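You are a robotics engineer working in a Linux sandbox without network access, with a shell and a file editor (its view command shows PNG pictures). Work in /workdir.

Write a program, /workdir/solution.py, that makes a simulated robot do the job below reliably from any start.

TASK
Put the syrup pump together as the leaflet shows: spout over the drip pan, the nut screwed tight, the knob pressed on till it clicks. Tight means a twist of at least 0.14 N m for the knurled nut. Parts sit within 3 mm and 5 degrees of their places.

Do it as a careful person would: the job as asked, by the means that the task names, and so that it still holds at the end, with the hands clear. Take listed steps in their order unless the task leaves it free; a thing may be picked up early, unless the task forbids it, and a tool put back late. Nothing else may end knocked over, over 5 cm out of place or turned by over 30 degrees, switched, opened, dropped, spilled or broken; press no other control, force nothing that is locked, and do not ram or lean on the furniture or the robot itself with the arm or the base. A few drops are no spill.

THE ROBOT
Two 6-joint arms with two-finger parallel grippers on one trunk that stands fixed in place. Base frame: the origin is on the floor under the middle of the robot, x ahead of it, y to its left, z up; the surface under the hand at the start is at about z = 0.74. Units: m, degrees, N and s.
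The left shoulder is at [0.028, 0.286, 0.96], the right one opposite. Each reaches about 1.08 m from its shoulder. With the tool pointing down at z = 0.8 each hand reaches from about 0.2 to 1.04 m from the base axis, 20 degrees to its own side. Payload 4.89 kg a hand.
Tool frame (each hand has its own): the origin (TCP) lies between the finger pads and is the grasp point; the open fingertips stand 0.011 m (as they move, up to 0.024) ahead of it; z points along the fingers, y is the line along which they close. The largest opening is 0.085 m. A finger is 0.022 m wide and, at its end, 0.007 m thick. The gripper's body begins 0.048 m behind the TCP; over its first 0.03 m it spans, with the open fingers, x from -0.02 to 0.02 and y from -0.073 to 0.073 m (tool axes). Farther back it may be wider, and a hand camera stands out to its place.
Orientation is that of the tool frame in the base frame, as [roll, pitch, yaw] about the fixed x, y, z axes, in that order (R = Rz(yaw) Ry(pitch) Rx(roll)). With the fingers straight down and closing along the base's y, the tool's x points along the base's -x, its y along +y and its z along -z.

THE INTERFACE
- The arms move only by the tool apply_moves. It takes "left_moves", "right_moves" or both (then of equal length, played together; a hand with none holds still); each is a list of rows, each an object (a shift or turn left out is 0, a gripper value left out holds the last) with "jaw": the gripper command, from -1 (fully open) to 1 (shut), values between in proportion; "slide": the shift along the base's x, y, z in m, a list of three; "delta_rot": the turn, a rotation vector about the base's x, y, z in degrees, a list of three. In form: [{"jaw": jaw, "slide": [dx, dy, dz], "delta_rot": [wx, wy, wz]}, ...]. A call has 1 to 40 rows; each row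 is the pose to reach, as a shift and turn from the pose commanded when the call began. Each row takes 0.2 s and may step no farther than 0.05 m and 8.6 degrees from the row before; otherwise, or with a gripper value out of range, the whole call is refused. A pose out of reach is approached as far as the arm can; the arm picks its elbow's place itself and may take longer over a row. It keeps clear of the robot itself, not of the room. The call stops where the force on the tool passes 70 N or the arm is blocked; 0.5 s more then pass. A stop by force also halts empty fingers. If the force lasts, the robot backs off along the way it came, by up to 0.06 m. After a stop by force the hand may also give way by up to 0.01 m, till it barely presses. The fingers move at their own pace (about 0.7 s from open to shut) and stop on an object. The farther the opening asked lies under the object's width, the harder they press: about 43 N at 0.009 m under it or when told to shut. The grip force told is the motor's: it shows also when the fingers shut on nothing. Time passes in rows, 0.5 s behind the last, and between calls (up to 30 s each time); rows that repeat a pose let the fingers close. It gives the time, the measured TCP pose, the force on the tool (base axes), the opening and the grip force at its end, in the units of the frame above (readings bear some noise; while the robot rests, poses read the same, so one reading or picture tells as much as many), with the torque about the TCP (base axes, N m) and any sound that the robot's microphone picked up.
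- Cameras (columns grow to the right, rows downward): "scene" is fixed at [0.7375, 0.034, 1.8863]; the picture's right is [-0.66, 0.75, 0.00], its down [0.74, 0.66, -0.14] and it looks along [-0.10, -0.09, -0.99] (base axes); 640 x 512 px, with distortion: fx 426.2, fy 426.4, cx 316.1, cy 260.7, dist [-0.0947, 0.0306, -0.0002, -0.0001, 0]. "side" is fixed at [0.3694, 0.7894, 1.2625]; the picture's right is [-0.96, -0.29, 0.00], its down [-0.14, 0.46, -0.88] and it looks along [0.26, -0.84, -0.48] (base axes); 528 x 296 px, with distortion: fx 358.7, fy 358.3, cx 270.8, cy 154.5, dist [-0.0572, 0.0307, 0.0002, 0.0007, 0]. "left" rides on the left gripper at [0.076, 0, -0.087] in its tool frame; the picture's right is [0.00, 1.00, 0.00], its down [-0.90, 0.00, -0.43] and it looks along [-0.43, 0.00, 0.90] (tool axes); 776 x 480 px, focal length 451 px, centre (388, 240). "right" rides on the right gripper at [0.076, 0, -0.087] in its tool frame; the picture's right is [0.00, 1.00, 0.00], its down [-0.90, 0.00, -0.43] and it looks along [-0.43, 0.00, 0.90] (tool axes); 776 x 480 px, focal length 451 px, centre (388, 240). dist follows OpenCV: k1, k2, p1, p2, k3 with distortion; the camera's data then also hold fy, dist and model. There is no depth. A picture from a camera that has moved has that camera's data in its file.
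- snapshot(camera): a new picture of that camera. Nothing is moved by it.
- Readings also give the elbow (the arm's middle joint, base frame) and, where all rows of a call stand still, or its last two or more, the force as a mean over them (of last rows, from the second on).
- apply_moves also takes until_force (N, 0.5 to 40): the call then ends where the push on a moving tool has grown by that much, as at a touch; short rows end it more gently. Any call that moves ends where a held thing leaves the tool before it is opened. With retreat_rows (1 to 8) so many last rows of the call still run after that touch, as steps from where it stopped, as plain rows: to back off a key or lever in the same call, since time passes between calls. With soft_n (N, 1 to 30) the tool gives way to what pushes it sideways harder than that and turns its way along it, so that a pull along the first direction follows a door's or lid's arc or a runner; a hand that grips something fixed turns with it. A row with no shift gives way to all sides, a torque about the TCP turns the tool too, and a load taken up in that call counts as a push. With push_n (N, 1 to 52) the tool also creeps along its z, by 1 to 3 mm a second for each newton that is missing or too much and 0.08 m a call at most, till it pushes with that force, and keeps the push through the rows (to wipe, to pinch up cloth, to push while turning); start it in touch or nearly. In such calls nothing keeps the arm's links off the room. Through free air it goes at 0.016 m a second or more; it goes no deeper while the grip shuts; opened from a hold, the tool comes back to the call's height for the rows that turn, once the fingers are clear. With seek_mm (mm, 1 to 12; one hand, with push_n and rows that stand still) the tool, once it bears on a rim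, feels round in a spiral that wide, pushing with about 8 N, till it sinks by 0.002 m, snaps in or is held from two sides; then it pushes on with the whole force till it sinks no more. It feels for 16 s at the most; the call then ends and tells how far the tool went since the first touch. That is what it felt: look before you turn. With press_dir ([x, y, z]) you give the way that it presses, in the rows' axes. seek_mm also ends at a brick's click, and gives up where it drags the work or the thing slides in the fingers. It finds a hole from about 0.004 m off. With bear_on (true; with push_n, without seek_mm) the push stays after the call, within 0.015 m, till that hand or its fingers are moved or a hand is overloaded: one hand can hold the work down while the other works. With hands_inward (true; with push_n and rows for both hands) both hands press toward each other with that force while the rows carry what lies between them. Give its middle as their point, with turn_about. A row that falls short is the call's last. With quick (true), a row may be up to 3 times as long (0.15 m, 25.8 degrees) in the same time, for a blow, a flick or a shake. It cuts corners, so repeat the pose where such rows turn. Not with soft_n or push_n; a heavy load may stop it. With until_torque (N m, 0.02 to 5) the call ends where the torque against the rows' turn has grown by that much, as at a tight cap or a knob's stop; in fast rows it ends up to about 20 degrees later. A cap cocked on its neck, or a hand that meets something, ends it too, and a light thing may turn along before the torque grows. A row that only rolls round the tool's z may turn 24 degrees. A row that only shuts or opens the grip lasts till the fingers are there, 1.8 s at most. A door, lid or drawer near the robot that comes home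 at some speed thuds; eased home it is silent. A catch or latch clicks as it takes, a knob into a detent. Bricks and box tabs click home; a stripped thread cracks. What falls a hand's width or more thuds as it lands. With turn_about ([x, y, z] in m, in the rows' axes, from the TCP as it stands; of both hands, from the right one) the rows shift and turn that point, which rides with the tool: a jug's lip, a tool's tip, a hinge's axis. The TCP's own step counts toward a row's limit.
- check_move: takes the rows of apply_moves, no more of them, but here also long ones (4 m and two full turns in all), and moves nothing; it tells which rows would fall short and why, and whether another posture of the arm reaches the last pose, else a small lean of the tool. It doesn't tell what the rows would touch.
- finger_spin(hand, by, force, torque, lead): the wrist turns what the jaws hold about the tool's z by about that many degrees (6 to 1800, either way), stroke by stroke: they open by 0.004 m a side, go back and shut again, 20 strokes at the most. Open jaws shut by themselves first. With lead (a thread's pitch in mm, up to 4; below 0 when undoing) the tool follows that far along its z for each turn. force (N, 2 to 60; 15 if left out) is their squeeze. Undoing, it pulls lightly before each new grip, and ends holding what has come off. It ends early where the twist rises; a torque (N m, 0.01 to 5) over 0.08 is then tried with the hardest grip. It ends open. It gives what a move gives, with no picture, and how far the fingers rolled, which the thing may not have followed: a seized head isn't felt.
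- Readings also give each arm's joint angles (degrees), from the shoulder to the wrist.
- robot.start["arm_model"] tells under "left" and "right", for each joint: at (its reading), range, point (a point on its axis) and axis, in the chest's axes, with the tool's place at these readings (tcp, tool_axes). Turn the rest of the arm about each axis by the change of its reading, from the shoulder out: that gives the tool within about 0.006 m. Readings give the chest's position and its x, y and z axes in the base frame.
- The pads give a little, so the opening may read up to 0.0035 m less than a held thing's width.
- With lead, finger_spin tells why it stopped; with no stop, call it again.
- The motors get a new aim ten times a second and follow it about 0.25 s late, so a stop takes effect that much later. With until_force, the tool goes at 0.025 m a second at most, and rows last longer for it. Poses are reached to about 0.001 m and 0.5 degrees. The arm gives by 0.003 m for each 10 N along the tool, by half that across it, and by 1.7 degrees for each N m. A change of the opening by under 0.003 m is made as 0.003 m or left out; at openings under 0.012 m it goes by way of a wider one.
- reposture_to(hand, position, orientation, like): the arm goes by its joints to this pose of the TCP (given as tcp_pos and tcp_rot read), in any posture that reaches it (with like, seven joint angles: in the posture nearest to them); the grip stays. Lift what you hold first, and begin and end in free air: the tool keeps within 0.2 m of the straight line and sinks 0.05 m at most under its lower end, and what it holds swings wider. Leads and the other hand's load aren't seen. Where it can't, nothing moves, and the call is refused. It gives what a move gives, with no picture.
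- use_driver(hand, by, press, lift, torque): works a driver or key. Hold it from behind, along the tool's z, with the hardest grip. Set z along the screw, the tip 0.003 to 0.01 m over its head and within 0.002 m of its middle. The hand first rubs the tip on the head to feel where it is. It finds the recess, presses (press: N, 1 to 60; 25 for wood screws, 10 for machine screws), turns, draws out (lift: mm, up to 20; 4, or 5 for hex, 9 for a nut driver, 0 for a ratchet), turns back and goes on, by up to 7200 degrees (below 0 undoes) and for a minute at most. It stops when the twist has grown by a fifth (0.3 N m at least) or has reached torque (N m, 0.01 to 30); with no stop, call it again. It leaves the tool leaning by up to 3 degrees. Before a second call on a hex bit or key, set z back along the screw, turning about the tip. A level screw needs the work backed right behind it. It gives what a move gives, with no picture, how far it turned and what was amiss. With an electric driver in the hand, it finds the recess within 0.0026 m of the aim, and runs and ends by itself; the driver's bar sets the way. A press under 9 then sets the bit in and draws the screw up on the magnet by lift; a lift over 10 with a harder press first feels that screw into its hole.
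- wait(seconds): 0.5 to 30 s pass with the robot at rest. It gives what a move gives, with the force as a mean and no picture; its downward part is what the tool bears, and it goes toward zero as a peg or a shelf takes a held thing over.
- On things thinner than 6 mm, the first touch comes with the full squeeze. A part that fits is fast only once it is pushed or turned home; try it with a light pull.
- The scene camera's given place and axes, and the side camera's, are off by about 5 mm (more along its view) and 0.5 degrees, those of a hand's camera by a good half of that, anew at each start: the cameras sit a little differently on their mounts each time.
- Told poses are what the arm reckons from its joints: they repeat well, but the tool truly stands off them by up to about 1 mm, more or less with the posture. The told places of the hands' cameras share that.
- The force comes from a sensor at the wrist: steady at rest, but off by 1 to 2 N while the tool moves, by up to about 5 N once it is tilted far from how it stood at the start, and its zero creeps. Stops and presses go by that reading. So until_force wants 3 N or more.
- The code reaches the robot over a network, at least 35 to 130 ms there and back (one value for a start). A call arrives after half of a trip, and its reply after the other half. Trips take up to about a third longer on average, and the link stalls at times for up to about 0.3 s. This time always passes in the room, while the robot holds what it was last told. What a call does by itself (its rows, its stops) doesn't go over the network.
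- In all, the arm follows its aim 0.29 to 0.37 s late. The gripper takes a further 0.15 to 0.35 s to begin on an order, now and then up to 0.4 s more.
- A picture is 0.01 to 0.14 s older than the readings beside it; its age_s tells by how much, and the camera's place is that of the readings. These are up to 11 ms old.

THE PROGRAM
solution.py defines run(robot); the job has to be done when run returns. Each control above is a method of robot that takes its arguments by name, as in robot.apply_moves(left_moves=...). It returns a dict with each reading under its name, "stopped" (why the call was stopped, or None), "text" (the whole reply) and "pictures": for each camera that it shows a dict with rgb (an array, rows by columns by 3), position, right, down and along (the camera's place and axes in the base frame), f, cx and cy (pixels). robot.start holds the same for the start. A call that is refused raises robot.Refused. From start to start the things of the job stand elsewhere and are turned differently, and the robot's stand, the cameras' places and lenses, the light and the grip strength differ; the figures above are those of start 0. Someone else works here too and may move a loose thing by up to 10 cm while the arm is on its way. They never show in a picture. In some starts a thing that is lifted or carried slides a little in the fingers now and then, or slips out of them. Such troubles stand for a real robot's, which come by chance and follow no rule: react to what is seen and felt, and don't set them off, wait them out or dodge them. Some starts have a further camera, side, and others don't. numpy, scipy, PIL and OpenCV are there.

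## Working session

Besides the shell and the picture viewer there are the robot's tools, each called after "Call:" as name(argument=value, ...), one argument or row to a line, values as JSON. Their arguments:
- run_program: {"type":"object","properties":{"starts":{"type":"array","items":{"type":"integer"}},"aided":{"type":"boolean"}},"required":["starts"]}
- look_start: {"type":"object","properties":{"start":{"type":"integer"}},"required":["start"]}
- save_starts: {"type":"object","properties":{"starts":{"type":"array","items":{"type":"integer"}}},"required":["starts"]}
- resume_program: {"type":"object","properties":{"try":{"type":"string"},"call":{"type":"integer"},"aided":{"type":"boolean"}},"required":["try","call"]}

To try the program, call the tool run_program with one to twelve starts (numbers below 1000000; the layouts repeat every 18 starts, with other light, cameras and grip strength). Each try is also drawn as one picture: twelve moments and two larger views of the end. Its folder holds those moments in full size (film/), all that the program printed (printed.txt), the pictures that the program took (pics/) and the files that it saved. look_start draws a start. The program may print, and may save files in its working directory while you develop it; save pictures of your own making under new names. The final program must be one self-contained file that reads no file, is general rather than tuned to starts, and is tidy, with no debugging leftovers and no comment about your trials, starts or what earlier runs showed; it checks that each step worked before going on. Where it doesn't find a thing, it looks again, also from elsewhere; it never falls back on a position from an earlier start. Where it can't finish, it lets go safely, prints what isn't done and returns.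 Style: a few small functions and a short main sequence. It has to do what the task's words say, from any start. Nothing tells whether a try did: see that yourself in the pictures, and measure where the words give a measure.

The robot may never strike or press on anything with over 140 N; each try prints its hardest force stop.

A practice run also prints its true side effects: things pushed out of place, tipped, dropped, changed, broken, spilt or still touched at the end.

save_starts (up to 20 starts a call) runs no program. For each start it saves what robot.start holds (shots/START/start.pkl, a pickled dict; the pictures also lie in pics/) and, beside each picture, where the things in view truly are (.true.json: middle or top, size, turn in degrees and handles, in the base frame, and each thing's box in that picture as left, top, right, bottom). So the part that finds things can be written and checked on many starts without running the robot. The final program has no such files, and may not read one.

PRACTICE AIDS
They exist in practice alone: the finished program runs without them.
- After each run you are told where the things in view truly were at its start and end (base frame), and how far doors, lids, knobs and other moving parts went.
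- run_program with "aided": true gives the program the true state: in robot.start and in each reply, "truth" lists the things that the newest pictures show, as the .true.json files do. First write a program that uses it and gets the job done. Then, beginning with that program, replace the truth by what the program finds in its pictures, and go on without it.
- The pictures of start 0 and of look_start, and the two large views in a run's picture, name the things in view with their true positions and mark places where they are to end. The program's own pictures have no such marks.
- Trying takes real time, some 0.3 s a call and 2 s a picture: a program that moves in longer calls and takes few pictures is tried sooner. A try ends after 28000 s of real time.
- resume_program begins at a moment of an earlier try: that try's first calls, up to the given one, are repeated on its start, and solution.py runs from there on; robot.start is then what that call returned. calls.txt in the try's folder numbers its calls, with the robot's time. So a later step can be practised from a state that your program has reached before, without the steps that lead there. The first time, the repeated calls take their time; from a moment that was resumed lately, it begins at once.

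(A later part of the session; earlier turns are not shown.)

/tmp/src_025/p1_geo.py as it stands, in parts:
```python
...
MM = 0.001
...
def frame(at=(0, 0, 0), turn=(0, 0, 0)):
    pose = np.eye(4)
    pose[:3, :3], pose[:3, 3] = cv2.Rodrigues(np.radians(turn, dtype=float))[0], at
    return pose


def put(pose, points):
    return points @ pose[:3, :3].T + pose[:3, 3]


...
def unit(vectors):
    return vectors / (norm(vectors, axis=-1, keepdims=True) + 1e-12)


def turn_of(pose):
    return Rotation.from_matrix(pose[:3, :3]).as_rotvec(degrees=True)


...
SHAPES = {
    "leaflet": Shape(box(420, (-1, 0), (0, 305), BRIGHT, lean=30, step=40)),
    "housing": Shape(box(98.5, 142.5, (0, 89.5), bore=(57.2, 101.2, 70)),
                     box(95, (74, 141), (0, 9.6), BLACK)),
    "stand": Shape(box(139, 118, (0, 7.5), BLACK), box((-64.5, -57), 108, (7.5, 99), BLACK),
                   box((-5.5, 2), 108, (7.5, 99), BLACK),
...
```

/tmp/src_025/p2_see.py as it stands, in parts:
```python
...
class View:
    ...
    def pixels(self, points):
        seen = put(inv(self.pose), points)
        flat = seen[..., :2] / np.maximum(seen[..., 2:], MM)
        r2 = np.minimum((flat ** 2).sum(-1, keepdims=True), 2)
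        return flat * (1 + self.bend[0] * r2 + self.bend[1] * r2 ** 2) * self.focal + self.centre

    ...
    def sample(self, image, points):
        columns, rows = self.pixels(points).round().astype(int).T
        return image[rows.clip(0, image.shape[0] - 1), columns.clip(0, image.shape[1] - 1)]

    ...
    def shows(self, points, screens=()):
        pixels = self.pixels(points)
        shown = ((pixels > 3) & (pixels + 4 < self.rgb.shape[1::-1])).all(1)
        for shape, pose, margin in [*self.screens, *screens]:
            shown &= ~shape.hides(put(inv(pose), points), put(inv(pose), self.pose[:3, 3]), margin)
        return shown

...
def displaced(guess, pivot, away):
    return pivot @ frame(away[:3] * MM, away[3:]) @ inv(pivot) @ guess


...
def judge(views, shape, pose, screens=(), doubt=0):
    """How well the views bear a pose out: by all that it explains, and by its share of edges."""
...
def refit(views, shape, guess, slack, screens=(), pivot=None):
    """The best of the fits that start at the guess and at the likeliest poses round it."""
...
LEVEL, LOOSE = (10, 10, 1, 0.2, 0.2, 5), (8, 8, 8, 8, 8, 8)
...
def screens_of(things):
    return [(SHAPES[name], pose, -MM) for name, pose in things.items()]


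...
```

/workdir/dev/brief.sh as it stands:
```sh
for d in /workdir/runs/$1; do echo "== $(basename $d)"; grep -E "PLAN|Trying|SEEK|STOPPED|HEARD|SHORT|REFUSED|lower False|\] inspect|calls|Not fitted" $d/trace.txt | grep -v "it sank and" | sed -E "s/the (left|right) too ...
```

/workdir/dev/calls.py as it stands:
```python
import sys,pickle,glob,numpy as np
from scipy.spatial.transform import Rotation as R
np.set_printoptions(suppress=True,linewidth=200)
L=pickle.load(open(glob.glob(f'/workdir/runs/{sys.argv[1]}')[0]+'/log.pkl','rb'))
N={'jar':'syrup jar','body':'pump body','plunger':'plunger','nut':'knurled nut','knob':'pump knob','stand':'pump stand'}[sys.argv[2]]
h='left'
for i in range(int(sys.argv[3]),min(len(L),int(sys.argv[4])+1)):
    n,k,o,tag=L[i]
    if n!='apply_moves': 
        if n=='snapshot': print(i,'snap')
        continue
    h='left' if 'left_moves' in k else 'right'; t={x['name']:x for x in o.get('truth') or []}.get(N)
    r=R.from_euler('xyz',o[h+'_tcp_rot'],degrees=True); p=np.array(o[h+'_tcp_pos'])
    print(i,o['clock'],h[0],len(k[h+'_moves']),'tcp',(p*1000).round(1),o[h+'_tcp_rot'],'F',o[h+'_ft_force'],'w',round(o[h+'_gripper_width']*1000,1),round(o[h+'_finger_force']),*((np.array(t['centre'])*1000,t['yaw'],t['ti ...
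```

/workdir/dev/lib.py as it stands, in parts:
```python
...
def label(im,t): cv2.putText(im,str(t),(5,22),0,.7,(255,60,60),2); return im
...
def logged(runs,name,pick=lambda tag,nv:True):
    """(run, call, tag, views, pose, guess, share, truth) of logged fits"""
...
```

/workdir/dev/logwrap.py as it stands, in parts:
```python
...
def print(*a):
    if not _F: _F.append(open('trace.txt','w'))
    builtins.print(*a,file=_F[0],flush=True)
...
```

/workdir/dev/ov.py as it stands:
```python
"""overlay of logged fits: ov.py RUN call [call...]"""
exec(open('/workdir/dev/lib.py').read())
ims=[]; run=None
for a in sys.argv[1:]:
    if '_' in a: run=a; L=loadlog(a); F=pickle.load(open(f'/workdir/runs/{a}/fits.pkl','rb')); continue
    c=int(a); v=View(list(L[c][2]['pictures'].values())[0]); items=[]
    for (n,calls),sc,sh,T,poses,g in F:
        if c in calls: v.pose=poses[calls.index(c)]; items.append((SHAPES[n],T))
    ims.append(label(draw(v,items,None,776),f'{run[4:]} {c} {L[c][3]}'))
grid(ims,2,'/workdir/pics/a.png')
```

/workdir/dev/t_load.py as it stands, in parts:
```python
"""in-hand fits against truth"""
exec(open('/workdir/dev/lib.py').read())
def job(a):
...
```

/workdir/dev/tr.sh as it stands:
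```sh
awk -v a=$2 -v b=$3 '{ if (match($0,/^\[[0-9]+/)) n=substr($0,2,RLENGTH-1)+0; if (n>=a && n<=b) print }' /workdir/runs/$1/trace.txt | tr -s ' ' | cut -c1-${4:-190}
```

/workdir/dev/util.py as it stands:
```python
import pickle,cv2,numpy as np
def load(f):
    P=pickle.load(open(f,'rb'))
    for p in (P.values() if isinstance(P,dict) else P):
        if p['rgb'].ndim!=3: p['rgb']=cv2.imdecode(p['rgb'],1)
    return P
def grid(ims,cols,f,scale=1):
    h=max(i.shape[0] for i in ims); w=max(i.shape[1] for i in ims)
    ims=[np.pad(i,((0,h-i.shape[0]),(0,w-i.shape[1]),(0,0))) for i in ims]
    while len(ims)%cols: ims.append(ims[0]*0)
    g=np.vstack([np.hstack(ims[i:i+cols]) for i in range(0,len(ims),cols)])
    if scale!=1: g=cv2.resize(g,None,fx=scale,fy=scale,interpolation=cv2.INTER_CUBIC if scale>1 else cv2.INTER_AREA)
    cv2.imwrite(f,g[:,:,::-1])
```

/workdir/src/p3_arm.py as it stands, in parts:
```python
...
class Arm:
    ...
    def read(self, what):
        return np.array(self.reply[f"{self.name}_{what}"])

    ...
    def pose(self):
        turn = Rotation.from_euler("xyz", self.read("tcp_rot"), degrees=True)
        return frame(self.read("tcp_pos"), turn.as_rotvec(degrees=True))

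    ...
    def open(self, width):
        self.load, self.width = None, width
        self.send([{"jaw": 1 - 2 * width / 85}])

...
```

```bash
cd /workdir; sh dev/brief.sh '027_*' 100 | grep -vE "inspect \(.*-> -?[0-2]\.|HEARD|DROPPED|-> inf"; grep -E "locate.* jar" runs/027_start77/trace.txt | cut -c1-130 | head -30
```

```text
== 027_start72
[27 102s] PLAN jar seat 0.5 right 56 [ 0.  0. 91.] lean 0 0
[58 183s] PLAN jar seat 8.5 right 56 [ 0. 38. 91.] lean 30 60
[97 lower ] SEEK [': [0.0011, 0.0023, -0.0629]']
calls 119 pictures 24 clock 283.9 cpu 115
== 027_start74
[25 94s] PLAN jar seat 0.5 right 56 [ 0.  0. 91.] lean 0 0
[58 180s] PLAN jar seat 0.5 right 56 [ 0.  0. 91.] lean 0 0
calls 117 pictures 24 clock 276.6 cpu 115
== 027_start75
[25 92s] PLAN jar seat 1.1 left 56 [ 0.  0. 91.] lean 8 8
[54 165s] PLAN jar seat 1.1 left 56 [ 0.  0. 91.] lean 8 8
calls 107 pictures 24 clock 245.6 cpu 115
== 027_start76
[25 97s] PLAN jar seat 0.5 left 56 [ 0.  0. 91.] lean 0 0
[82 226s] PLAN jar seat 7.6 left 3 [ 0. 48. 90.] lean 60 30
calls 137 pictures 32 clock 329.5 cpu 132
== 027_start77
[25 97s] PLAN jar seat 0.5 left 56 [ 0.  0. 91.] lean 0 0
[85 246s] PLAN nut ASIDE 1.2 left 37 [ 0.  0. 14.] lean 0 0
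[137 353s] PLAN SHOVE jar
[183 466s] PLAN SHOVE jar
[228 574s] PLAN SHOVE jar
[277 695s] PLAN jar seat 11.1 left 3 [  5. -48. 103.] lean 45 45
[318 771s]   lower False [-0.8  0.3 60.2]
[345 803s]   lower False [-2.1 -1.1 60. ]
[377 840s]   lower False [-2.3  1.6 63.1]
[410 877s]   lower False [-3.5 -3.5 62.6]
Trying again: the jar does not go in
[454 963s] PLAN jar seat 11.2 left 3 [  5. -48. 103.] lean 45 45
[490 1033s]   lower False [-1.6  0.4 60.5]
[517 1065s]   lower False [-2.9 -0.5 60.8]
[553 1106s]   lower False [-2.  -0.4 60.1]
[583 1141s]   lower False [-3.3 -2.4 59.7]
Trying again: the jar does not go in
[627 1226s] PLAN jar seat 11.2 left 3 [  5. -48. 103.] lean 45 45
[677 1310s]   lower False [-2.8  2.4 52.1]
[702 1340s]   lower False [-1.8  2.1 57.8]
[729 1372s]   lower False [ 1.6 -3.1 62.6]
[756 1405s]   lower False [-2.9 -0.7 58. ]
Trying again: the jar does not go in
[801 1492s] PLAN jar seat 11.3 left 3 [  5. -48. 103.] lean 45 45
calls 856 pictures 174 clock 1588.5 cpu 401
== 027_start78
[25 94s] PLAN jar seat 1.2 left 56 [ 0.  0. 91.] lean 8 8
Trying again: the jar has been moved
[39 134s] PLAN jar seat 1.2 left 56 [ 0.  0. 91.] lean 8 8
[100 281s] PLAN body ASIDE 0.2 right 27 [  0. -20.  25.] lean 19 19
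[152 400s] PLAN SHOVE jar
[199 524s] PLAN jar seat 8.0 left 3 [ 0. 48. 90.] lean 60 30
calls 267 pictures 64 clock 639.5 cpu 244
== 027_start80
[25 95s] PLAN jar seat 0.5 left 56 [ 0.  0. 91.] lean 0 0
[91 262s] PLAN nut ASIDE 1.3 left 37 [ 0.  0. 14.] lean 0 0
[143 369s] PLAN jar seat 7.8 left 3 [ 0. 48. 90.] lean 60 30
Trying again: the fingers missed the jar
[190 475s] PLAN SHOVE jar
[235 583s] PLAN SHOVE jar
[278 685s] PLAN jar seat 7.8 left 3 [  0. -48.  90.] lean 60 30
calls 336 pictures 81 clock 787.7 cpu 265
== 027_start81
[26 101s] PLAN jar seat 0.5 left 56 [ 0.  0. 91.] lean 0 0
Trying again: the jar has been moved
[39 139s] PLAN jar seat 0.5 left 56 [ 0.  0. 91.] lean 0 0
[92 251s] PLAN SHOVE jar
[149 414s] PLAN nut ASIDE 1.7 left 37 [ 0.  0. 14.] lean 0 0
[206 533s] PLAN SHOVE jar
[251 643s] PLAN jar seat 11.0 left 3 [  5.  48. 103.] lean 45 45
calls 306 pictures 73 clock 739.2 cpu 252
== 027_start82
[28 99s] PLAN jar seat 0.5 right 56 [ 0.  0. 91.] lean 0 0
[82 219s] PLAN jar seat 7.9 left 3 [ 0. 48. 90.] lean 60 30
calls 141 pictures 32 clock 330.3 cpu 134
== 027_start83
[25 88s] PLAN jar seat 0.5 left 56 [ 0.  0. 91.] lean 0 0
[85 220s] PLAN jar seat 9.5 right 3 [ -3. -48.  94.] lean 60 30
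[98 sight ] STOPPED:  17 (right hand): the held thing left the tool; the commanded pose is now the m
[115 310s] PLAN jar seat 0.5 left 56 [ 0.  0. 91.] lean 0 0
calls 168 pictures 39 clock 385.1 cpu 155
[25 97s]   locate 12.1 sh 0.72 moved 0.3mm 0.2d jar [908.8 341.4 790.7] yaw 153.7 tilt 0.2 ERR [ 0.8 -0.6  0.7] yaw 154.0 tilt 0
[79 217s]   locate 11.6 sh 0.74 moved 0.9mm 1.0d jar [774.7 313.1 769.6] yaw 179.2 tilt 90.3 ERR [-0.3  0.1  1.6] yaw 161.0 tilt 9
[79 217s]   locate 19.0 sh 0.68 moved 1.3mm 0.4d jar [775.5 312.3 768.3] yaw -159.4 tilt 90.1 ERR [ 0.5 -0.7  0.3] yaw 161.0 tilt 
[79 217s]   locate 18.2 sh 0.66 moved 1.7mm 0.5d jar [775.4 312.4 768.3] yaw -138.7 tilt 89.9 ERR [ 0.4 -0.6  0.3] yaw 161.0 tilt 
[79 217s]   locate 16.5 sh 0.61 moved 1.9mm 0.5d jar [775.4 312.3 768.3] yaw -146.0 tilt 89.9 ERR [ 0.4 -0.7  0.3] yaw 161.0 tilt 
[79 217s]   locate 21.2 sh 0.78 moved 1.4mm 0.5d jar [775.5 312.4 768.3] yaw -167.1 tilt 90.1 ERR [ 0.5 -0.6  0.3] yaw 161.0 tilt 
[85 246s]   locate 11.3 sh 0.84 moved 0.3mm 0.1d jar [775.6 312.7 768.2] yaw -150.8 tilt 90.0 ERR [ 0.6 -0.3  0.2] yaw 161.0 tilt 
[137 353s]   locate 10.6 sh 0.70 moved 0.2mm 0.9d jar [774.9 313.1 769.3] yaw 159.0 tilt 89.9 ERR [-0.1  0.1  1.3] yaw 161.0 tilt 
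[137 353s]   locate 18.9 sh 0.68 moved 1.4mm 0.5d jar [775.6 312.3 768.3] yaw -178.6 tilt 90.0 ERR [ 0.6 -0.7  0.3] yaw 161.0 tilt
[137 353s]   locate 18.2 sh 0.66 moved 1.9mm 0.5d jar [775.5 312.3 768.2] yaw -155.7 tilt 89.9 ERR [ 0.5 -0.7  0.2] yaw 161.0 tilt
[137 353s]   locate 16.1 sh 0.60 moved 2.1mm 0.6d jar [775.6 312.3 768.3] yaw -143.6 tilt 89.9 ERR [ 0.6 -0.7  0.3] yaw 161.0 tilt
[137 353s]   locate 20.9 sh 0.78 moved 1.6mm 0.6d jar [775.6 312.3 768.3] yaw -154.7 tilt 90.0 ERR [ 0.6 -0.7  0.3] yaw 161.0 tilt
[183 466s]   locate 12.1 sh 0.79 moved 0.2mm 1.0d jar [737.6 340.6 768.7] yaw 166.2 tilt 90.2 ERR [ 0.6 -0.4  0.7] yaw 156.0 tilt 
[183 466s]   locate 19.7 sh 0.69 moved 0.8mm 0.5d jar [738.2 340.2 768.3] yaw -169.9 tilt 90.1 ERR [ 1.2 -0.8  0.3] yaw 156.0 tilt
[183 466s]   locate 19.0 sh 0.67 moved 1.4mm 0.6d jar [738.2 340.2 768.3] yaw -145.6 tilt 89.9 ERR [ 1.2 -0.8  0.3] yaw 156.0 tilt
[183 466s]   locate 17.2 sh 0.62 moved 1.7mm 0.6d jar [738.2 340.1 768.3] yaw -155.8 tilt 89.9 ERR [ 1.2 -0.9  0.3] yaw 156.0 tilt
[183 466s]   locate 21.7 sh 0.78 moved 1.1mm 0.6d jar [738.2 340.1 768.3] yaw -166.7 tilt 90.1 ERR [ 1.2 -0.9  0.3] yaw 156.0 tilt
[228 574s]   locate 12.0 sh 0.77 moved 0.4mm 0.2d jar [706.3 341.6 769.3] yaw -173.8 tilt 90.0 ERR [0.3 0.6 1.3] yaw 157.0 tilt 90
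[228 574s]   locate 17.9 sh 0.66 moved 1.5mm 0.5d jar [707.3 340.4 768.3] yaw -148.6 tilt 90.1 ERR [ 1.3 -0.6  0.3] yaw 157.0 tilt
[228 574s]   locate 17.1 sh 0.63 moved 2.0mm 0.5d jar [707.3 340.5 768.3] yaw -125.9 tilt 90.0 ERR [ 1.3 -0.5  0.3] yaw 157.0 tilt
[228 574s]   locate 15.2 sh 0.58 moved 2.2mm 0.5d jar [707.3 340.4 768.3] yaw -119.5 tilt 89.9 ERR [ 1.3 -0.6  0.3] yaw 157.0 tilt
[228 574s]   locate 19.6 sh 0.73 moved 1.7mm 0.6d jar [707.3 340.5 768.4] yaw -138.2 tilt 90.0 ERR [ 1.3 -0.5  0.4] yaw 157.0 tilt
[277 695s]   locate 12.4 sh 0.77 moved 0.2mm 1.3d jar [646.1 348.4 768.9] yaw 158.3 tilt 89.8 ERR [0.1 0.4 0.9] yaw 167.0 tilt 90
[277 695s]   locate 17.4 sh 0.64 moved 1.4mm 0.3d jar [647.1 348.  768.4] yaw 163.8 tilt 90.0 ERR [1.1 0.  0.4] yaw 167.0 tilt 90
[277 695s]   locate 16.9 sh 0.65 moved 1.6mm 0.3d jar [646.9 348.  768.4] yaw -175.8 tilt 89.8 ERR [0.9 0.  0.4] yaw 167.0 tilt 90
[277 695s]   locate 15.8 sh 0.61 moved 1.9mm 0.4d jar [647.  347.8 768.4] yaw -154.3 tilt 89.9 ERR [ 1.  -0.2  0.4] yaw 167.0 tilt
[277 695s]   locate 19.9 sh 0.72 moved 1.4mm 0.3d jar [646.9 348.  768.4] yaw -169.6 tilt 90.1 ERR [0.9 0.  0.4] yaw 167.0 tilt 90
[454 963s]   locate 12.1 sh 0.77 moved 0.4mm 1.3d jar [651.2 349.8 768.5] yaw 161.7 tilt 89.9 ERR [ 0.2 -0.2  0.5] yaw 166.0 tilt 
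[454 963s]   locate 16.6 sh 0.63 moved 1.1mm 0.2d jar [651.8 350.  768.4] yaw 177.2 tilt 90.0 ERR [ 0.8 -0.   0.4] yaw 166.0 tilt 
[454 963s]   locate 16.0 sh 0.64 moved 1.1mm 0.3d jar [651.6 349.9 768.3] yaw -165.7 tilt 89.8 ERR [ 0.6 -0.1  0.3] yaw 166.0 tilt
```

```bash
cd /workdir; sh dev/tr.sh 027_start77 278 320 170; python3 dev/calls.py 027_start77 jar 298 319 | cut -c1-150; sh dev/tr.sh 027_start80 80 191 110 | grep -v nut
```

```text
[286 730s] pre 7.6 sh 0.75 moved 1.8mm 0.4d jar [645.6 347.3 768.2] yaw -91.1 tilt 90.0 ERR [ 0.6 0.3 -48.8] yaw -88.0 tilt 90
[288 731s] load 5.6 sh 0.77 moved 21.4mm 9.9d jar [641.5 348.4 830. ] yaw 169.5 tilt 99.7 ERR [-3.5 1.4 13. ] yaw -90.0 tilt 90
[295 745s] sight -0.9 sh 0.00 moved 0.0mm 0.0d housing [736.5 -19.7 784.4] yaw 89.3 tilt 0.0
[298 750s] load 4.6 sh 0.79 moved 1.5mm 0.8d jar [771.2 -19.3 900.7] yaw -90.9 tilt 0.9 ERR [ 0.2 13.7 -6.3] yaw -91.0 tilt 10
[305 757s] load 4.5 sh 0.79 moved 2.3mm 0.1d jar [772. -22.8 884.4] yaw -90.9 tilt 0.1 ERR [-0. 10.2 -6.6] yaw -91.0 tilt 11
[310 762s] load 4.6 sh 0.78 moved 0.5mm 0.1d jar [770.4 -19.2 884.8] yaw -90.9 tilt 0.3 ERR [ 0.4 11.8 -6.2] yaw -91.0 tilt 11
[317 770s] press 6N steps 7 over floor 11.4 -> -1.1 side [ 0.4 -0.1] peak [0.8, 1.7, -1.5] end [-0.4 -0.1 0. 0. -0.03 0.06]
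[318 771s] lower False [-0.8 0.3 60.2]
298 snap
299 751.7 l 2 tcp [722.3 -16.6 955.2] [179.3, 55.7, 89.1] F [1.4, 2.1, -1.5] w 2.9 38 [771. -33. 895.] -91.0 11 in [41. 48. 47.]  
300 752.7 l 1 tcp [723.3 -16.2 955.6] [179.6, 55.7, 88.8] F [1.0, 2.0, -1.5] w 2.9 39 [772. -33. 895.] -91.0 11 in [41. 49. 48.]  
301 753.6 l 1 tcp [723.3 -16.2 955.8] [179.5, 55.7, 88.7] F [0.9, 1.9, -1.4] w 2.9 39 [772. -33. 895.] -91.0 11 in [41. 49. 48.]  
302 754.6 l 1 tcp [722.5 -16.6 953.7] [179.5, 55.7, 88.7] F [1.2, 2.0, -1.0] w 2.9 39 [771. -34. 893.] -91.0 11 in [41. 48. 48.]  
303 755.5 l 1 tcp [723.4 -16.6 951.2] [179.5, 55.7, 88.7] F [1.0, 2.3, -1.8] w 2.9 39 [772. -33. 890.] -91.0 11 in [42. 49. 48.]  
305 snap
306 758.6 l 1 tcp [722.1 -13.5 955.1] [179.5, 55.7, 88.7] F [1.1, 2.0, -1.3] w 2.9 39 [770. -31. 895.] -91.0 11 in [40. 48. 48.]  
307 759.5 l 1 tcp [722.4 -14.6 954.2] [178.8, 55.5, 88.6] F [1.6, 2.2, -2.4] w 2.9 39 [771. -31. 894.] -91.0 10 in [41. 48. 48.]  
308 760.5 l 1 tcp [722.  -13.5 951.5] [179.8, 55.6, 89.0] F [1.1, 2.1, -1.8] w 2.9 39 [770. -31. 891.] -91.0 11 in [41. 48. 48.]  
310 snap
311 763.6 l 1 tcp [722.2 -13.6 949.6] [179.8, 55.6, 89.0] F [0.8, 1.7, -1.5] w 2.9 39 [770. -31. 889.] -91.0 11 in [41. 48. 48.]  
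312 764.6 l 1 tcp [722.3 -14.  946.9] [179.8, 55.6, 88.9] F [0.9, 2.4, -1.5] w 2.9 38 [770. -31. 886.] -91.0 11 in [41. 48. 48.]  
313 765.6 l 1 tcp [722.3 -13.9 945.8] [179.7, 55.9, 89.2] F [1.5, 2.3, -2.1] w 2.9 39 [770. -31. 885.] -91.0 11 in [41. 48. 48.]  
314 766.6 l 1 tcp [721.9 -14.  943.3] [179.8, 55.8, 89.2] F [1.0, 2.0, -1.8] w 2.9 39 [770. -31. 882.] -91.0 11 in [42. 48. 48.]  
315 767.5 l 1 tcp [722.1 -14.1 941.3] [179.7, 55.8, 89.2] F [1.5, 2.4, -1.9] w 2.9 39 [770. -31. 881.] -91.0 11 in [41. 48. 48.]  
316 768.5 l 1 tcp [722.6 -13.6 939.5] [179.8, 55.8, 89.3] F [1.0, 2.2, -2.0] w 3.2 39 [771. -31. 879.] -91.0 11 in [41. 48. 48.]  
317 769.5 l 1 tcp [722.5 -13.7 939.3] [179.7, 55.8, 89.2] F [0.7, 2.0, -1.8] w 2.9 39 [771. -31. 879.] -91.0 11 in [41. 48. 48.]  
318 770.9 l 20 tcp [722.2 -13.3 937.7] [179.5, 56.2, 89.0] F [1.1, 2.4, -0.5] w 2.9 39 [771. -31. 877.] -91.0 11 in [41. 49. 48.] STOP 
319 773.0 l 7 tcp [722.5 -13.4 962.3] [179.6, 56.1, 89.1] F [1.2, 2.6, -2.3] w 2.9 39 [771. -31. 902.] -91.0 11 in [41. 48. 48.]  
[85 232s] locate 11.5 sh 0.72 moved 1.3mm 0.9d jar [721.2 123.2 769.2] yaw -107.7 tilt 90.9 ERR [ 0.2 -0.8 1.2
[85 232s] locate 12.5 sh 0.51 moved 0.9mm 0.3d jar [720.9 123.6 769.2] yaw -76.4 tilt 90.2 ERR [-0.1 -0.4 1.2]
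[85 232s] locate 10.4 sh 0.48 moved 0.8mm 0.1d jar [720.8 122.9 769.4] yaw -9.9 tilt 90.2 ERR [-0.2 -1.1 1.4] 
[85 232s] locate 11.8 sh 0.50 moved 0.5mm 0.4d jar [720.6 122.9 769.1] yaw 46.4 tilt 90.1 ERR [-0.4 -1.1 1.1] 
[85 232s] locate 12.2 sh 0.51 moved 0.7mm 0.1d jar [720.8 123. 769.5] yaw 99.9 tilt 90.0 ERR [-0.2 -1. 1.5] ya
[91 262s] locate 8.3 sh 0.74 moved 0.6mm 0.1d jar [721.3 123.2 769.3] yaw 87.7 tilt 90.0 ERR [ 0.3 -0.8 1.3] y
[143 369s] locate 11.3 sh 0.71 moved 1.4mm 1.0d jar [721.4 122.9 769.1] yaw -107.4 tilt 91.0 ERR [ 0.4 -1.1 1.
[143 369s] locate 12.4 sh 0.52 moved 1.1mm 0.3d jar [720.8 123.3 769.2] yaw -52.9 tilt 90.1 ERR [-0.2 -0.7 1.2
[143 369s] locate 10.0 sh 0.47 moved 0.9mm 0.2d jar [720.7 123. 769.2] yaw -5.8 tilt 90.2 ERR [-0.3 -1. 1.2] y
[143 369s] locate 11.9 sh 0.51 moved 0.5mm 0.3d jar [720.7 123. 769.1] yaw 49.6 tilt 90.2 ERR [-0.3 -1. 1.1] y
[143 369s] locate 12.1 sh 0.52 moved 0.9mm 0.3d jar [720.8 123.1 769.4] yaw 28.8 tilt 90.0 ERR [-0.2 -0.9 1.4]
[143 369s] PLAN jar seat 7.8 left 3 [ 0. 48. 90.] lean 60 30
Trying again: the fingers missed the jar
[190 475s] locate 4.0 sh 0.47 moved 1.7mm 0.4d jar [720.6 125. 769.1] yaw -99.2 tilt 90.2 ERR [-4.4 20. 1.1] y
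[190 475s] locate 10.7 sh 0.73 moved 1.3mm 1.0d jar [725.5 103.4 768.9] yaw -100.4 tilt 91.1 ERR [ 0.5 -1.6 0.
[190 475s] locate 13.6 sh 0.55 moved 0.6mm 0.3d jar [725.3 103.9 769. ] yaw -95.3 tilt 90.2 ERR [ 0.3 -1.1 1. 
[190 475s] locate 10.0 sh 0.48 moved 0.3mm 0.1d jar [725.4 103.6 769. ] yaw -21.9 tilt 90.2 ERR [ 0.4 -1.4 1. 
[190 475s] locate 12.2 sh 0.54 moved 0.3mm 0.5d jar [725.1 103.7 768.9] yaw 96.2 tilt 90.2 ERR [ 0.1 -1.3 0.9]
[190 475s] locate 12.6 sh 0.55 moved 0.7mm 0.2d jar [725.3 103.9 769.1] yaw -164.3 tilt 90.1 ERR [ 0.3 -1.1 1.
[190 475s] PLAN SHOVE jar
```

```bash
cd /workdir; cat dev/t_load.py; cat > dev/t_mouth.py <<'EOF'
exec(open('/workdir/dev/lib.py').read())
J={}
for run,c,tag,V,T,g,sh,tr in logged(['027*'],'jar',lambda tag,nv:nv>2):
    J.setdefault((run,tuple(np.round(np.array(tr['centre'])*100))),(run,c,V,g))
def job(a):
    run,c,V,g=a; th={'housing':pickle.load(open(f'/workdir/runs/{run}/fits.pkl','rb'))[0][3]}
    P=[displaced(g,frame(put(g,SHAPES['jar'].middle)),np.r_[0,0,0,Z*a]) for a in range(0,360,90)]
    M=np.array([[refit(V[i:i+2],SHAPES['jar'],p,np.minimum(LEVEL,2),screens_of(th))[:2] for p in P] for i in range(0,len(V),2)])
    return f"{run} {c} share {M[...,1].mean(0)} score {M[...,0].mean(0).round(1)} own-max other {np.array([M[i,i,1]-np.delete(M[i,:,1],i).mean() for i in range(4)])}"
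print('\n'.join(Pool(2).map(job,list(J.values()),1)))
EOF
export OMP_NUM_THREADS=1 OPENBLAS_NUM_THREADS=1; python3 dev/t_mouth.py;  python3 dev/ov.py 027_start77 288 305 027_start80 62 69 77 85 2>&1 | tail -1; grep -n snapshot runs/027_start80/calls.txt | sed -n 12,24p | cut -c1-60
```

```text
"""in-hand fits against truth"""
exec(open('/workdir/dev/lib.py').read())
def job(a):
    name,r=a; o=[]
    for run,c,tag,V,T,g,sh,tr in logged([r],name,lambda tag,nv:'check_load' in tag):
        if not tr: continue
        v=V[0]; A=type('A',(Arm,),{'pose':v.tool,'look':lambda s:v,'__init__':lambda s:None})(); A.load=Load(name,inv(v.tool)@g,None)
        try: A.check_load({})
        except Mishap: o.append((run,c,np.ones(3)*99,99,0)); continue
        T=A.held; e=(put(T,SHAPES[name].middle)-tr['centre'])*1000
        o.append((run,c,v.tool[:3,:3].T@e,np.degrees(np.arccos(T[2,2]))-tr['tilt'],judge(V,SHAPES[name],T).share))
    return o
runs=[os.path.basename(d) for r in sys.argv[2:] for d in sorted(glob.glob('/workdir/runs/'+r))]
for name in sys.argv[1].split(','):
    R=sum(Pool(2).map(job,[(name,r) for r in runs]),[]); E=np.array([[*r[2],r[3],r[4]] for r in R])
    print(name,len(R),'median',np.median(E,0),'sd',E.std(0),'min share',E[:,4].min().round(2))
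    for r,e in zip(R,E):
        if abs(e-np.median(E,0))[:4].max()>1.8: print('   ',r[0],r[1],e.round(1))
027_start76 82 share [0.733 0.689 0.7   0.652] score [10.5  9.4  9.7  8.5] own-max other [-0.011 -0.144 -0.142 -0.258]
027_start77 79 share [0.735 0.709 0.661 0.805] score [10.5  9.9  9.  11.1] own-max other [-0.209 -0.265 -0.267  0.087]
027_start77 183 share [0.755 0.714 0.672 0.799] score [10.9 10.3  9.4 11.4] own-max other [-0.164 -0.277 -0.278  0.051]
027_start77 228 share [0.718 0.683 0.642 0.764] score [10.1  9.6  8.7 10.6] own-max other [-0.148 -0.248 -0.258  0.067]
027_start77 277 share [0.714 0.714 0.679 0.778] score [10.   9.6  9.  11. ] own-max other [-0.229 -0.224 -0.277  0.051]
027_start77 627 share [0.699 0.703 0.664 0.763] score [ 9.6  9.2  8.6 10.6] own-max other [-0.235 -0.21  -0.291  0.049]
027_start78 94 share [0.756 0.605 0.646 0.743] score [10.9  8.2  9.   9.7] own-max other [ 0.1   -0.28  -0.196  0.079]
027_start78 199 share [0.727 0.567 0.676 0.719] score [10.   7.2  9.3  8.9] own-max other [ 0.103 -0.307 -0.066  0.047]
027_start80 85 share [0.685 0.655 0.731 0.705] score [9.5 8.3 9.9 9.6] own-max other [-0.113 -0.249  0.015 -0.052]
027_start80 190 share [0.692 0.65  0.734 0.727] score [9.3 7.7 9.3 9.1] own-max other [-0.143 -0.32   0.013 -0.025]
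027_start80 235 share [0.69  0.647 0.718 0.693] score [9.5 8.1 9.6 9.4] own-max other [-0.083 -0.227  0.013 -0.083]
027_start80 278 share [0.721 0.663 0.74  0.749] score [10.2  8.8 10.5 10. ] own-max other [-0.161 -0.282 -0.06  -0.061]
027_start81 92 share [0.685 0.646 0.729 0.755] score [8.9 8.1 9.7 9.2] own-max other [-0.199 -0.262 -0.037  0.031]
027_start81 140 share [0.689 0.681 0.705 0.764] score [ 9.7  9.1  9.2 10.2] own-max other [-0.225 -0.195 -0.221  0.017]
027_start81 251 share [0.663 0.67  0.695 0.765] score [ 9.4  9.1  9.  10.4] own-max other [-0.245 -0.199 -0.204  0.067]
027_start82 82 share [0.761 0.752 0.809 0.713] score [10.8 10.  11.6 10.2] own-max other [-0.167 -0.237  0.004 -0.269]
027_start83 85 share [0.702 0.657 0.704 0.63 ] score [9.7 9.  9.8 8.2] own-max other [-0.059 -0.207 -0.03  -0.264]
IndexError: list index out of range
43:43 140.1 s snapshot
46:46 142.9 s snapshot
49:49 160.7 s snapshot
52:52 171.2 s snapshot
55:55 174.2 s snapshot
58:58 184.0 s snapshot
61:61 186.9 s snapshot
64:64 193.4 s snapshot
67:67 196.3 s snapshot
72:72 210.5 s snapshot
75:75 213.4 s snapshot
81:81 227.7 s snapshot
85:85 231.7 s snapshot
```

```bash
cd /workdir; cat > /tmp/v.py <<'EOF'
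exec(open('/workdir/dev/lib.py').read())
J={}
for run,c,tag,V,T,g,sh,tr in logged(['027*78','027*80','027*81','027*83'],'jar',lambda tag,nv:nv>2): J.setdefault((run[-2:],c),(V,g))
ims=[]
for k in [('78',199),('80',85),('80',278),('81',92),('83',85)]:
    V,g=J[k]
    for v in V:
        c=v.pixels(put(g,SHAPES['jar'].middle)); im=cv2.getRectSubPix(v.rgb,(220,220),tuple(map(float,c)))
        for i in range(4):
            p=displaced(g,frame(put(g,SHAPES['jar'].middle)),np.r_[0,0,28,Z*90*i]); u=v.pixels(put(p,Z*.085))-c+110
            cv2.putText(im,str(i),(int(u[0])-4,int(u[1])+4),0,.4,(255,0,0),1)
        ims.append(im)
    label(ims[-8],k)
grid(ims,8,'pics/a.png')
EOF
python3 /tmp/v.py; cp pics/a.png pics/b.png; python3 dev/ov.py 027_start77 288 305
```

```text
(no output)
```

View /workdir/pics/b.png

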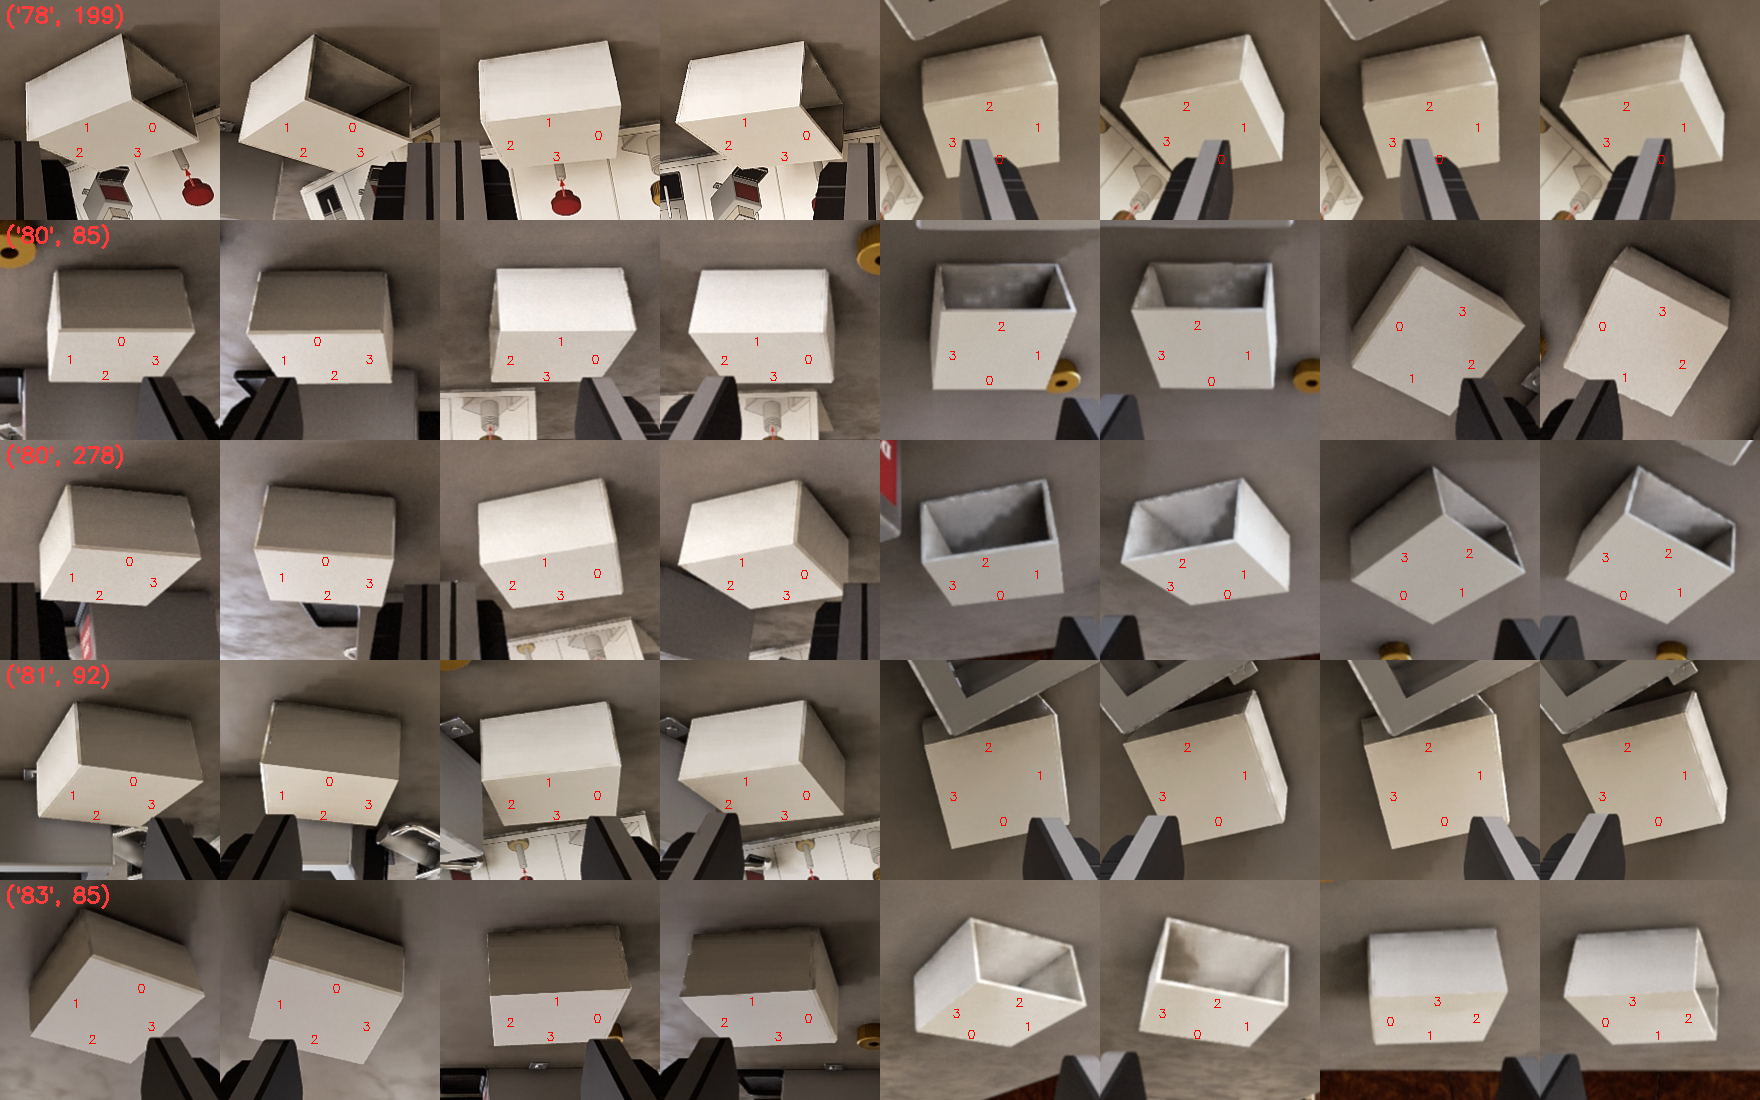

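View /workdir/pics/a.png

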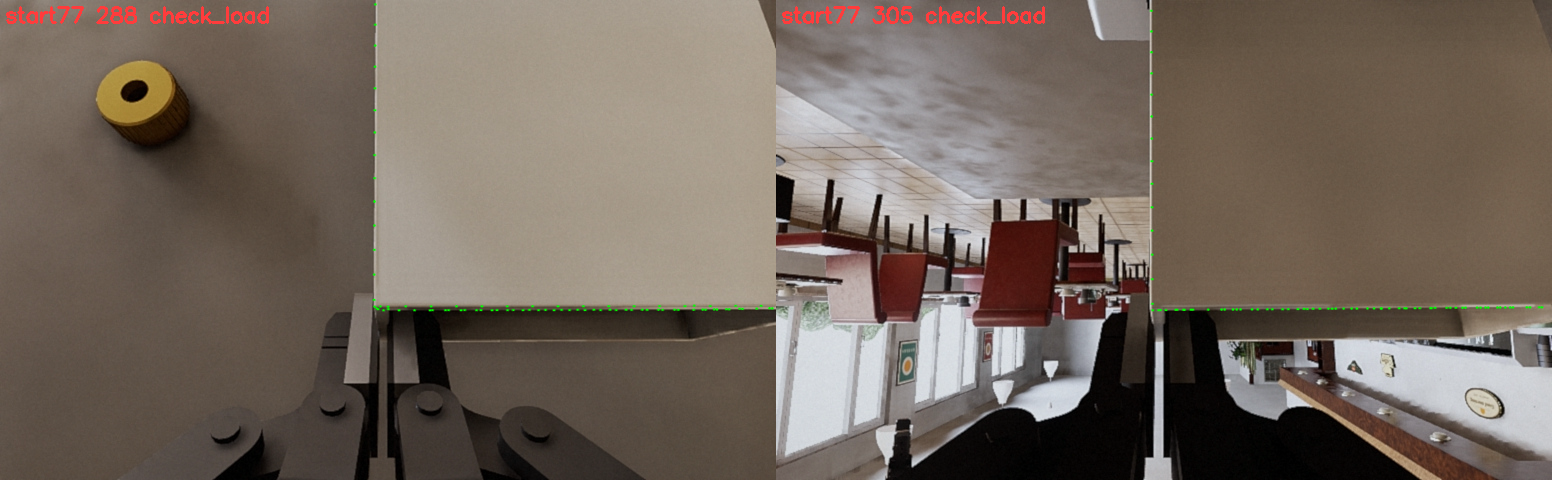

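```bash
cd /workdir; cat > dev/t_mouth.py <<'EOF'
exec(open('/workdir/dev/lib.py').read())
J={}
for run,c,tag,V,T,g,sh,tr in logged(['027*'],'jar',lambda tag,nv:nv>2):
    J.setdefault((run,tuple(np.round(np.array(tr['centre'])*100))),(run,c,V,g))
face=np.mgrid[-20:21:4,-42:43:4,100:101].reshape(3,-1).T*MM
for run,c,V,g in J.values():
    th={'housing':pickle.load(open(f'/workdir/runs/{run}/fits.pkl','rb'))[0][3]}; o=''
    for i in range(4):
        p=displaced(g,frame(put(g,SHAPES['jar'].middle)),np.r_[0,0,0,Z*90*i]); P=put(p,face)
        o+=' | '+' '.join(f"{v.sample(v.tone[...,1],P).reshape(11,-1).std(1).mean()*1000:3.0f}/{unit(v.pose[:3,3]-P.mean(0))@p[:3,2]:+.1f}{' ' if v.shows(P,screens_of(th)).all() else 'h'}" for v in V[2*i:2*i+2])
    print(run[-2:],f'{c:3}',o)
for run,c,tag,V,T,g,sh,tr in logged(['026*','027*'],'jar',lambda tag,nv:'check_load' in tag):
    if abs((inv(g)@V[0].tool)[1,3])>.045 and g[2,2]<.5: print(run[-2:],c,round(judge(V,SHAPES['jar'],g).share,2),round(refit(V,SHAPES['jar'],g,np.ones(6)*.3,(),V[0].tool).share,2),round(sh,2),round(norm(turn_of(inv(g)@T)),1),end='; ')
EOF
python3 dev/t_mouth.py
```

```text
76  82  | 207/+0.7  135/+0.9  |  16/+0.7   27/+0.4  |  13/+0.7   17/+0.8  |  14/+0.9   15/+0.8 
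77  79  |  10/+0.7   13/+0.9  |  16/+0.9   13/+0.7  |  31/+0.9   29/+0.7  | 169/+0.3   65/-0.1h
77 183  |  14/+0.6   15/+0.8  |  26/+0.9   23/+0.8  |  10/+0.8    7/+0.8  | 125/+0.4  150/+0.0 
77 228  |  24/+0.7   24/+0.8  |  16/+0.9   12/+0.8  |  16/+0.9   15/+0.8  | 182/+0.4  244/+0.0 
77 277  |  15/+0.7   11/+0.9  |  15/+0.7   11/+0.5  |  29/+0.7   26/+0.9  | 133/+0.6  116/+0.2 
77 627  |  10/+0.7   15/+0.9  |  19/+0.7   17/+0.6  |  29/+0.7   27/+0.9  | 112/+0.6  121/+0.2 
78  94  | 168/+0.3  135/+0.7  |  68/+0.9   45/+0.8  |  36/+0.9   26/+0.8  | 156/-0.1   57/-0.5 
78 199  | 165/+0.4  161/+0.7  |  10/+0.9   11/+0.7  |  89/+0.7   90/+0.6  | 166/-0.1   89/-0.5h
80  85  |  14/+0.8   20/+0.8  |  10/+0.8   11/+0.8  | 208/+0.7  154/+0.6  |  43/+0.2   23/+0.4 
80 190  |  16/+0.9   17/+0.8  |   8/+0.9    8/+0.8  | 186/+0.7  166/+0.6  | 167/-0.0   14/+0.3 
80 235  |  15/+0.8   25/+0.8  |   6/+0.8    7/+0.8  | 189/+0.7  135/+0.6  |  31/+0.2   17/+0.4 
80 278  |  16/+0.8   13/+0.9  |  22/+0.8   20/+0.7  | 261/+0.9  153/+0.7  |  34/+0.5   83/+0.2 
81  92  |  11/+0.7   11/+0.9  |   7/+0.9    6/+0.7  | 223/+0.4h  96/+0.3  |  89/-0.0  283/-0.4h
81 140  |   8/+0.7   12/+0.9  |  21/+0.7   21/+0.6  | 145/+0.9h  49/+0.7  | 123/+0.0  130/+0.3 
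81 251  |  15/+0.8   12/+0.9  |  14/+0.7   13/+0.5  |  11/+0.8   16/+0.7  | 110/+0.3  115/+0.6 
82  82  |  13/+0.9   19/+0.8  |  11/+0.7   11/+0.6  | 312/+0.7  286/+0.8  |  11/+0.9   14/+0.8 
83  85  |  14/+0.5   11/+0.7  |  14/+0.8   10/+0.8  | 112/+0.6  152/+0.8  |  21/+0.9   25/+0.8 
79 65 0.59 0.74 0.74 0.5; 87 119 0.54 0.73 0.75 0.2; 72 68 0.47 0.56 0.77 0.3; 76 93 0.38 0.59 0.69 1.4; 77 288 0.39 0.65 0.77 9.9; 77 465 0.59 0.72 0.71 0.2; 77 638 0.25 0.63 0.71 0.4; 77 812 0.38 0.64 0.73 0.7; 78 212 0.52 0.62 0.73 0.9; 80 291 0.23 0.57 0.66 0.6; 81 262 0.17 0.66 0.74 0.4; 82 95 0.48 0.63 0.68 0.3; 83 96 0.42 0.45 0.63 0.5; 
```

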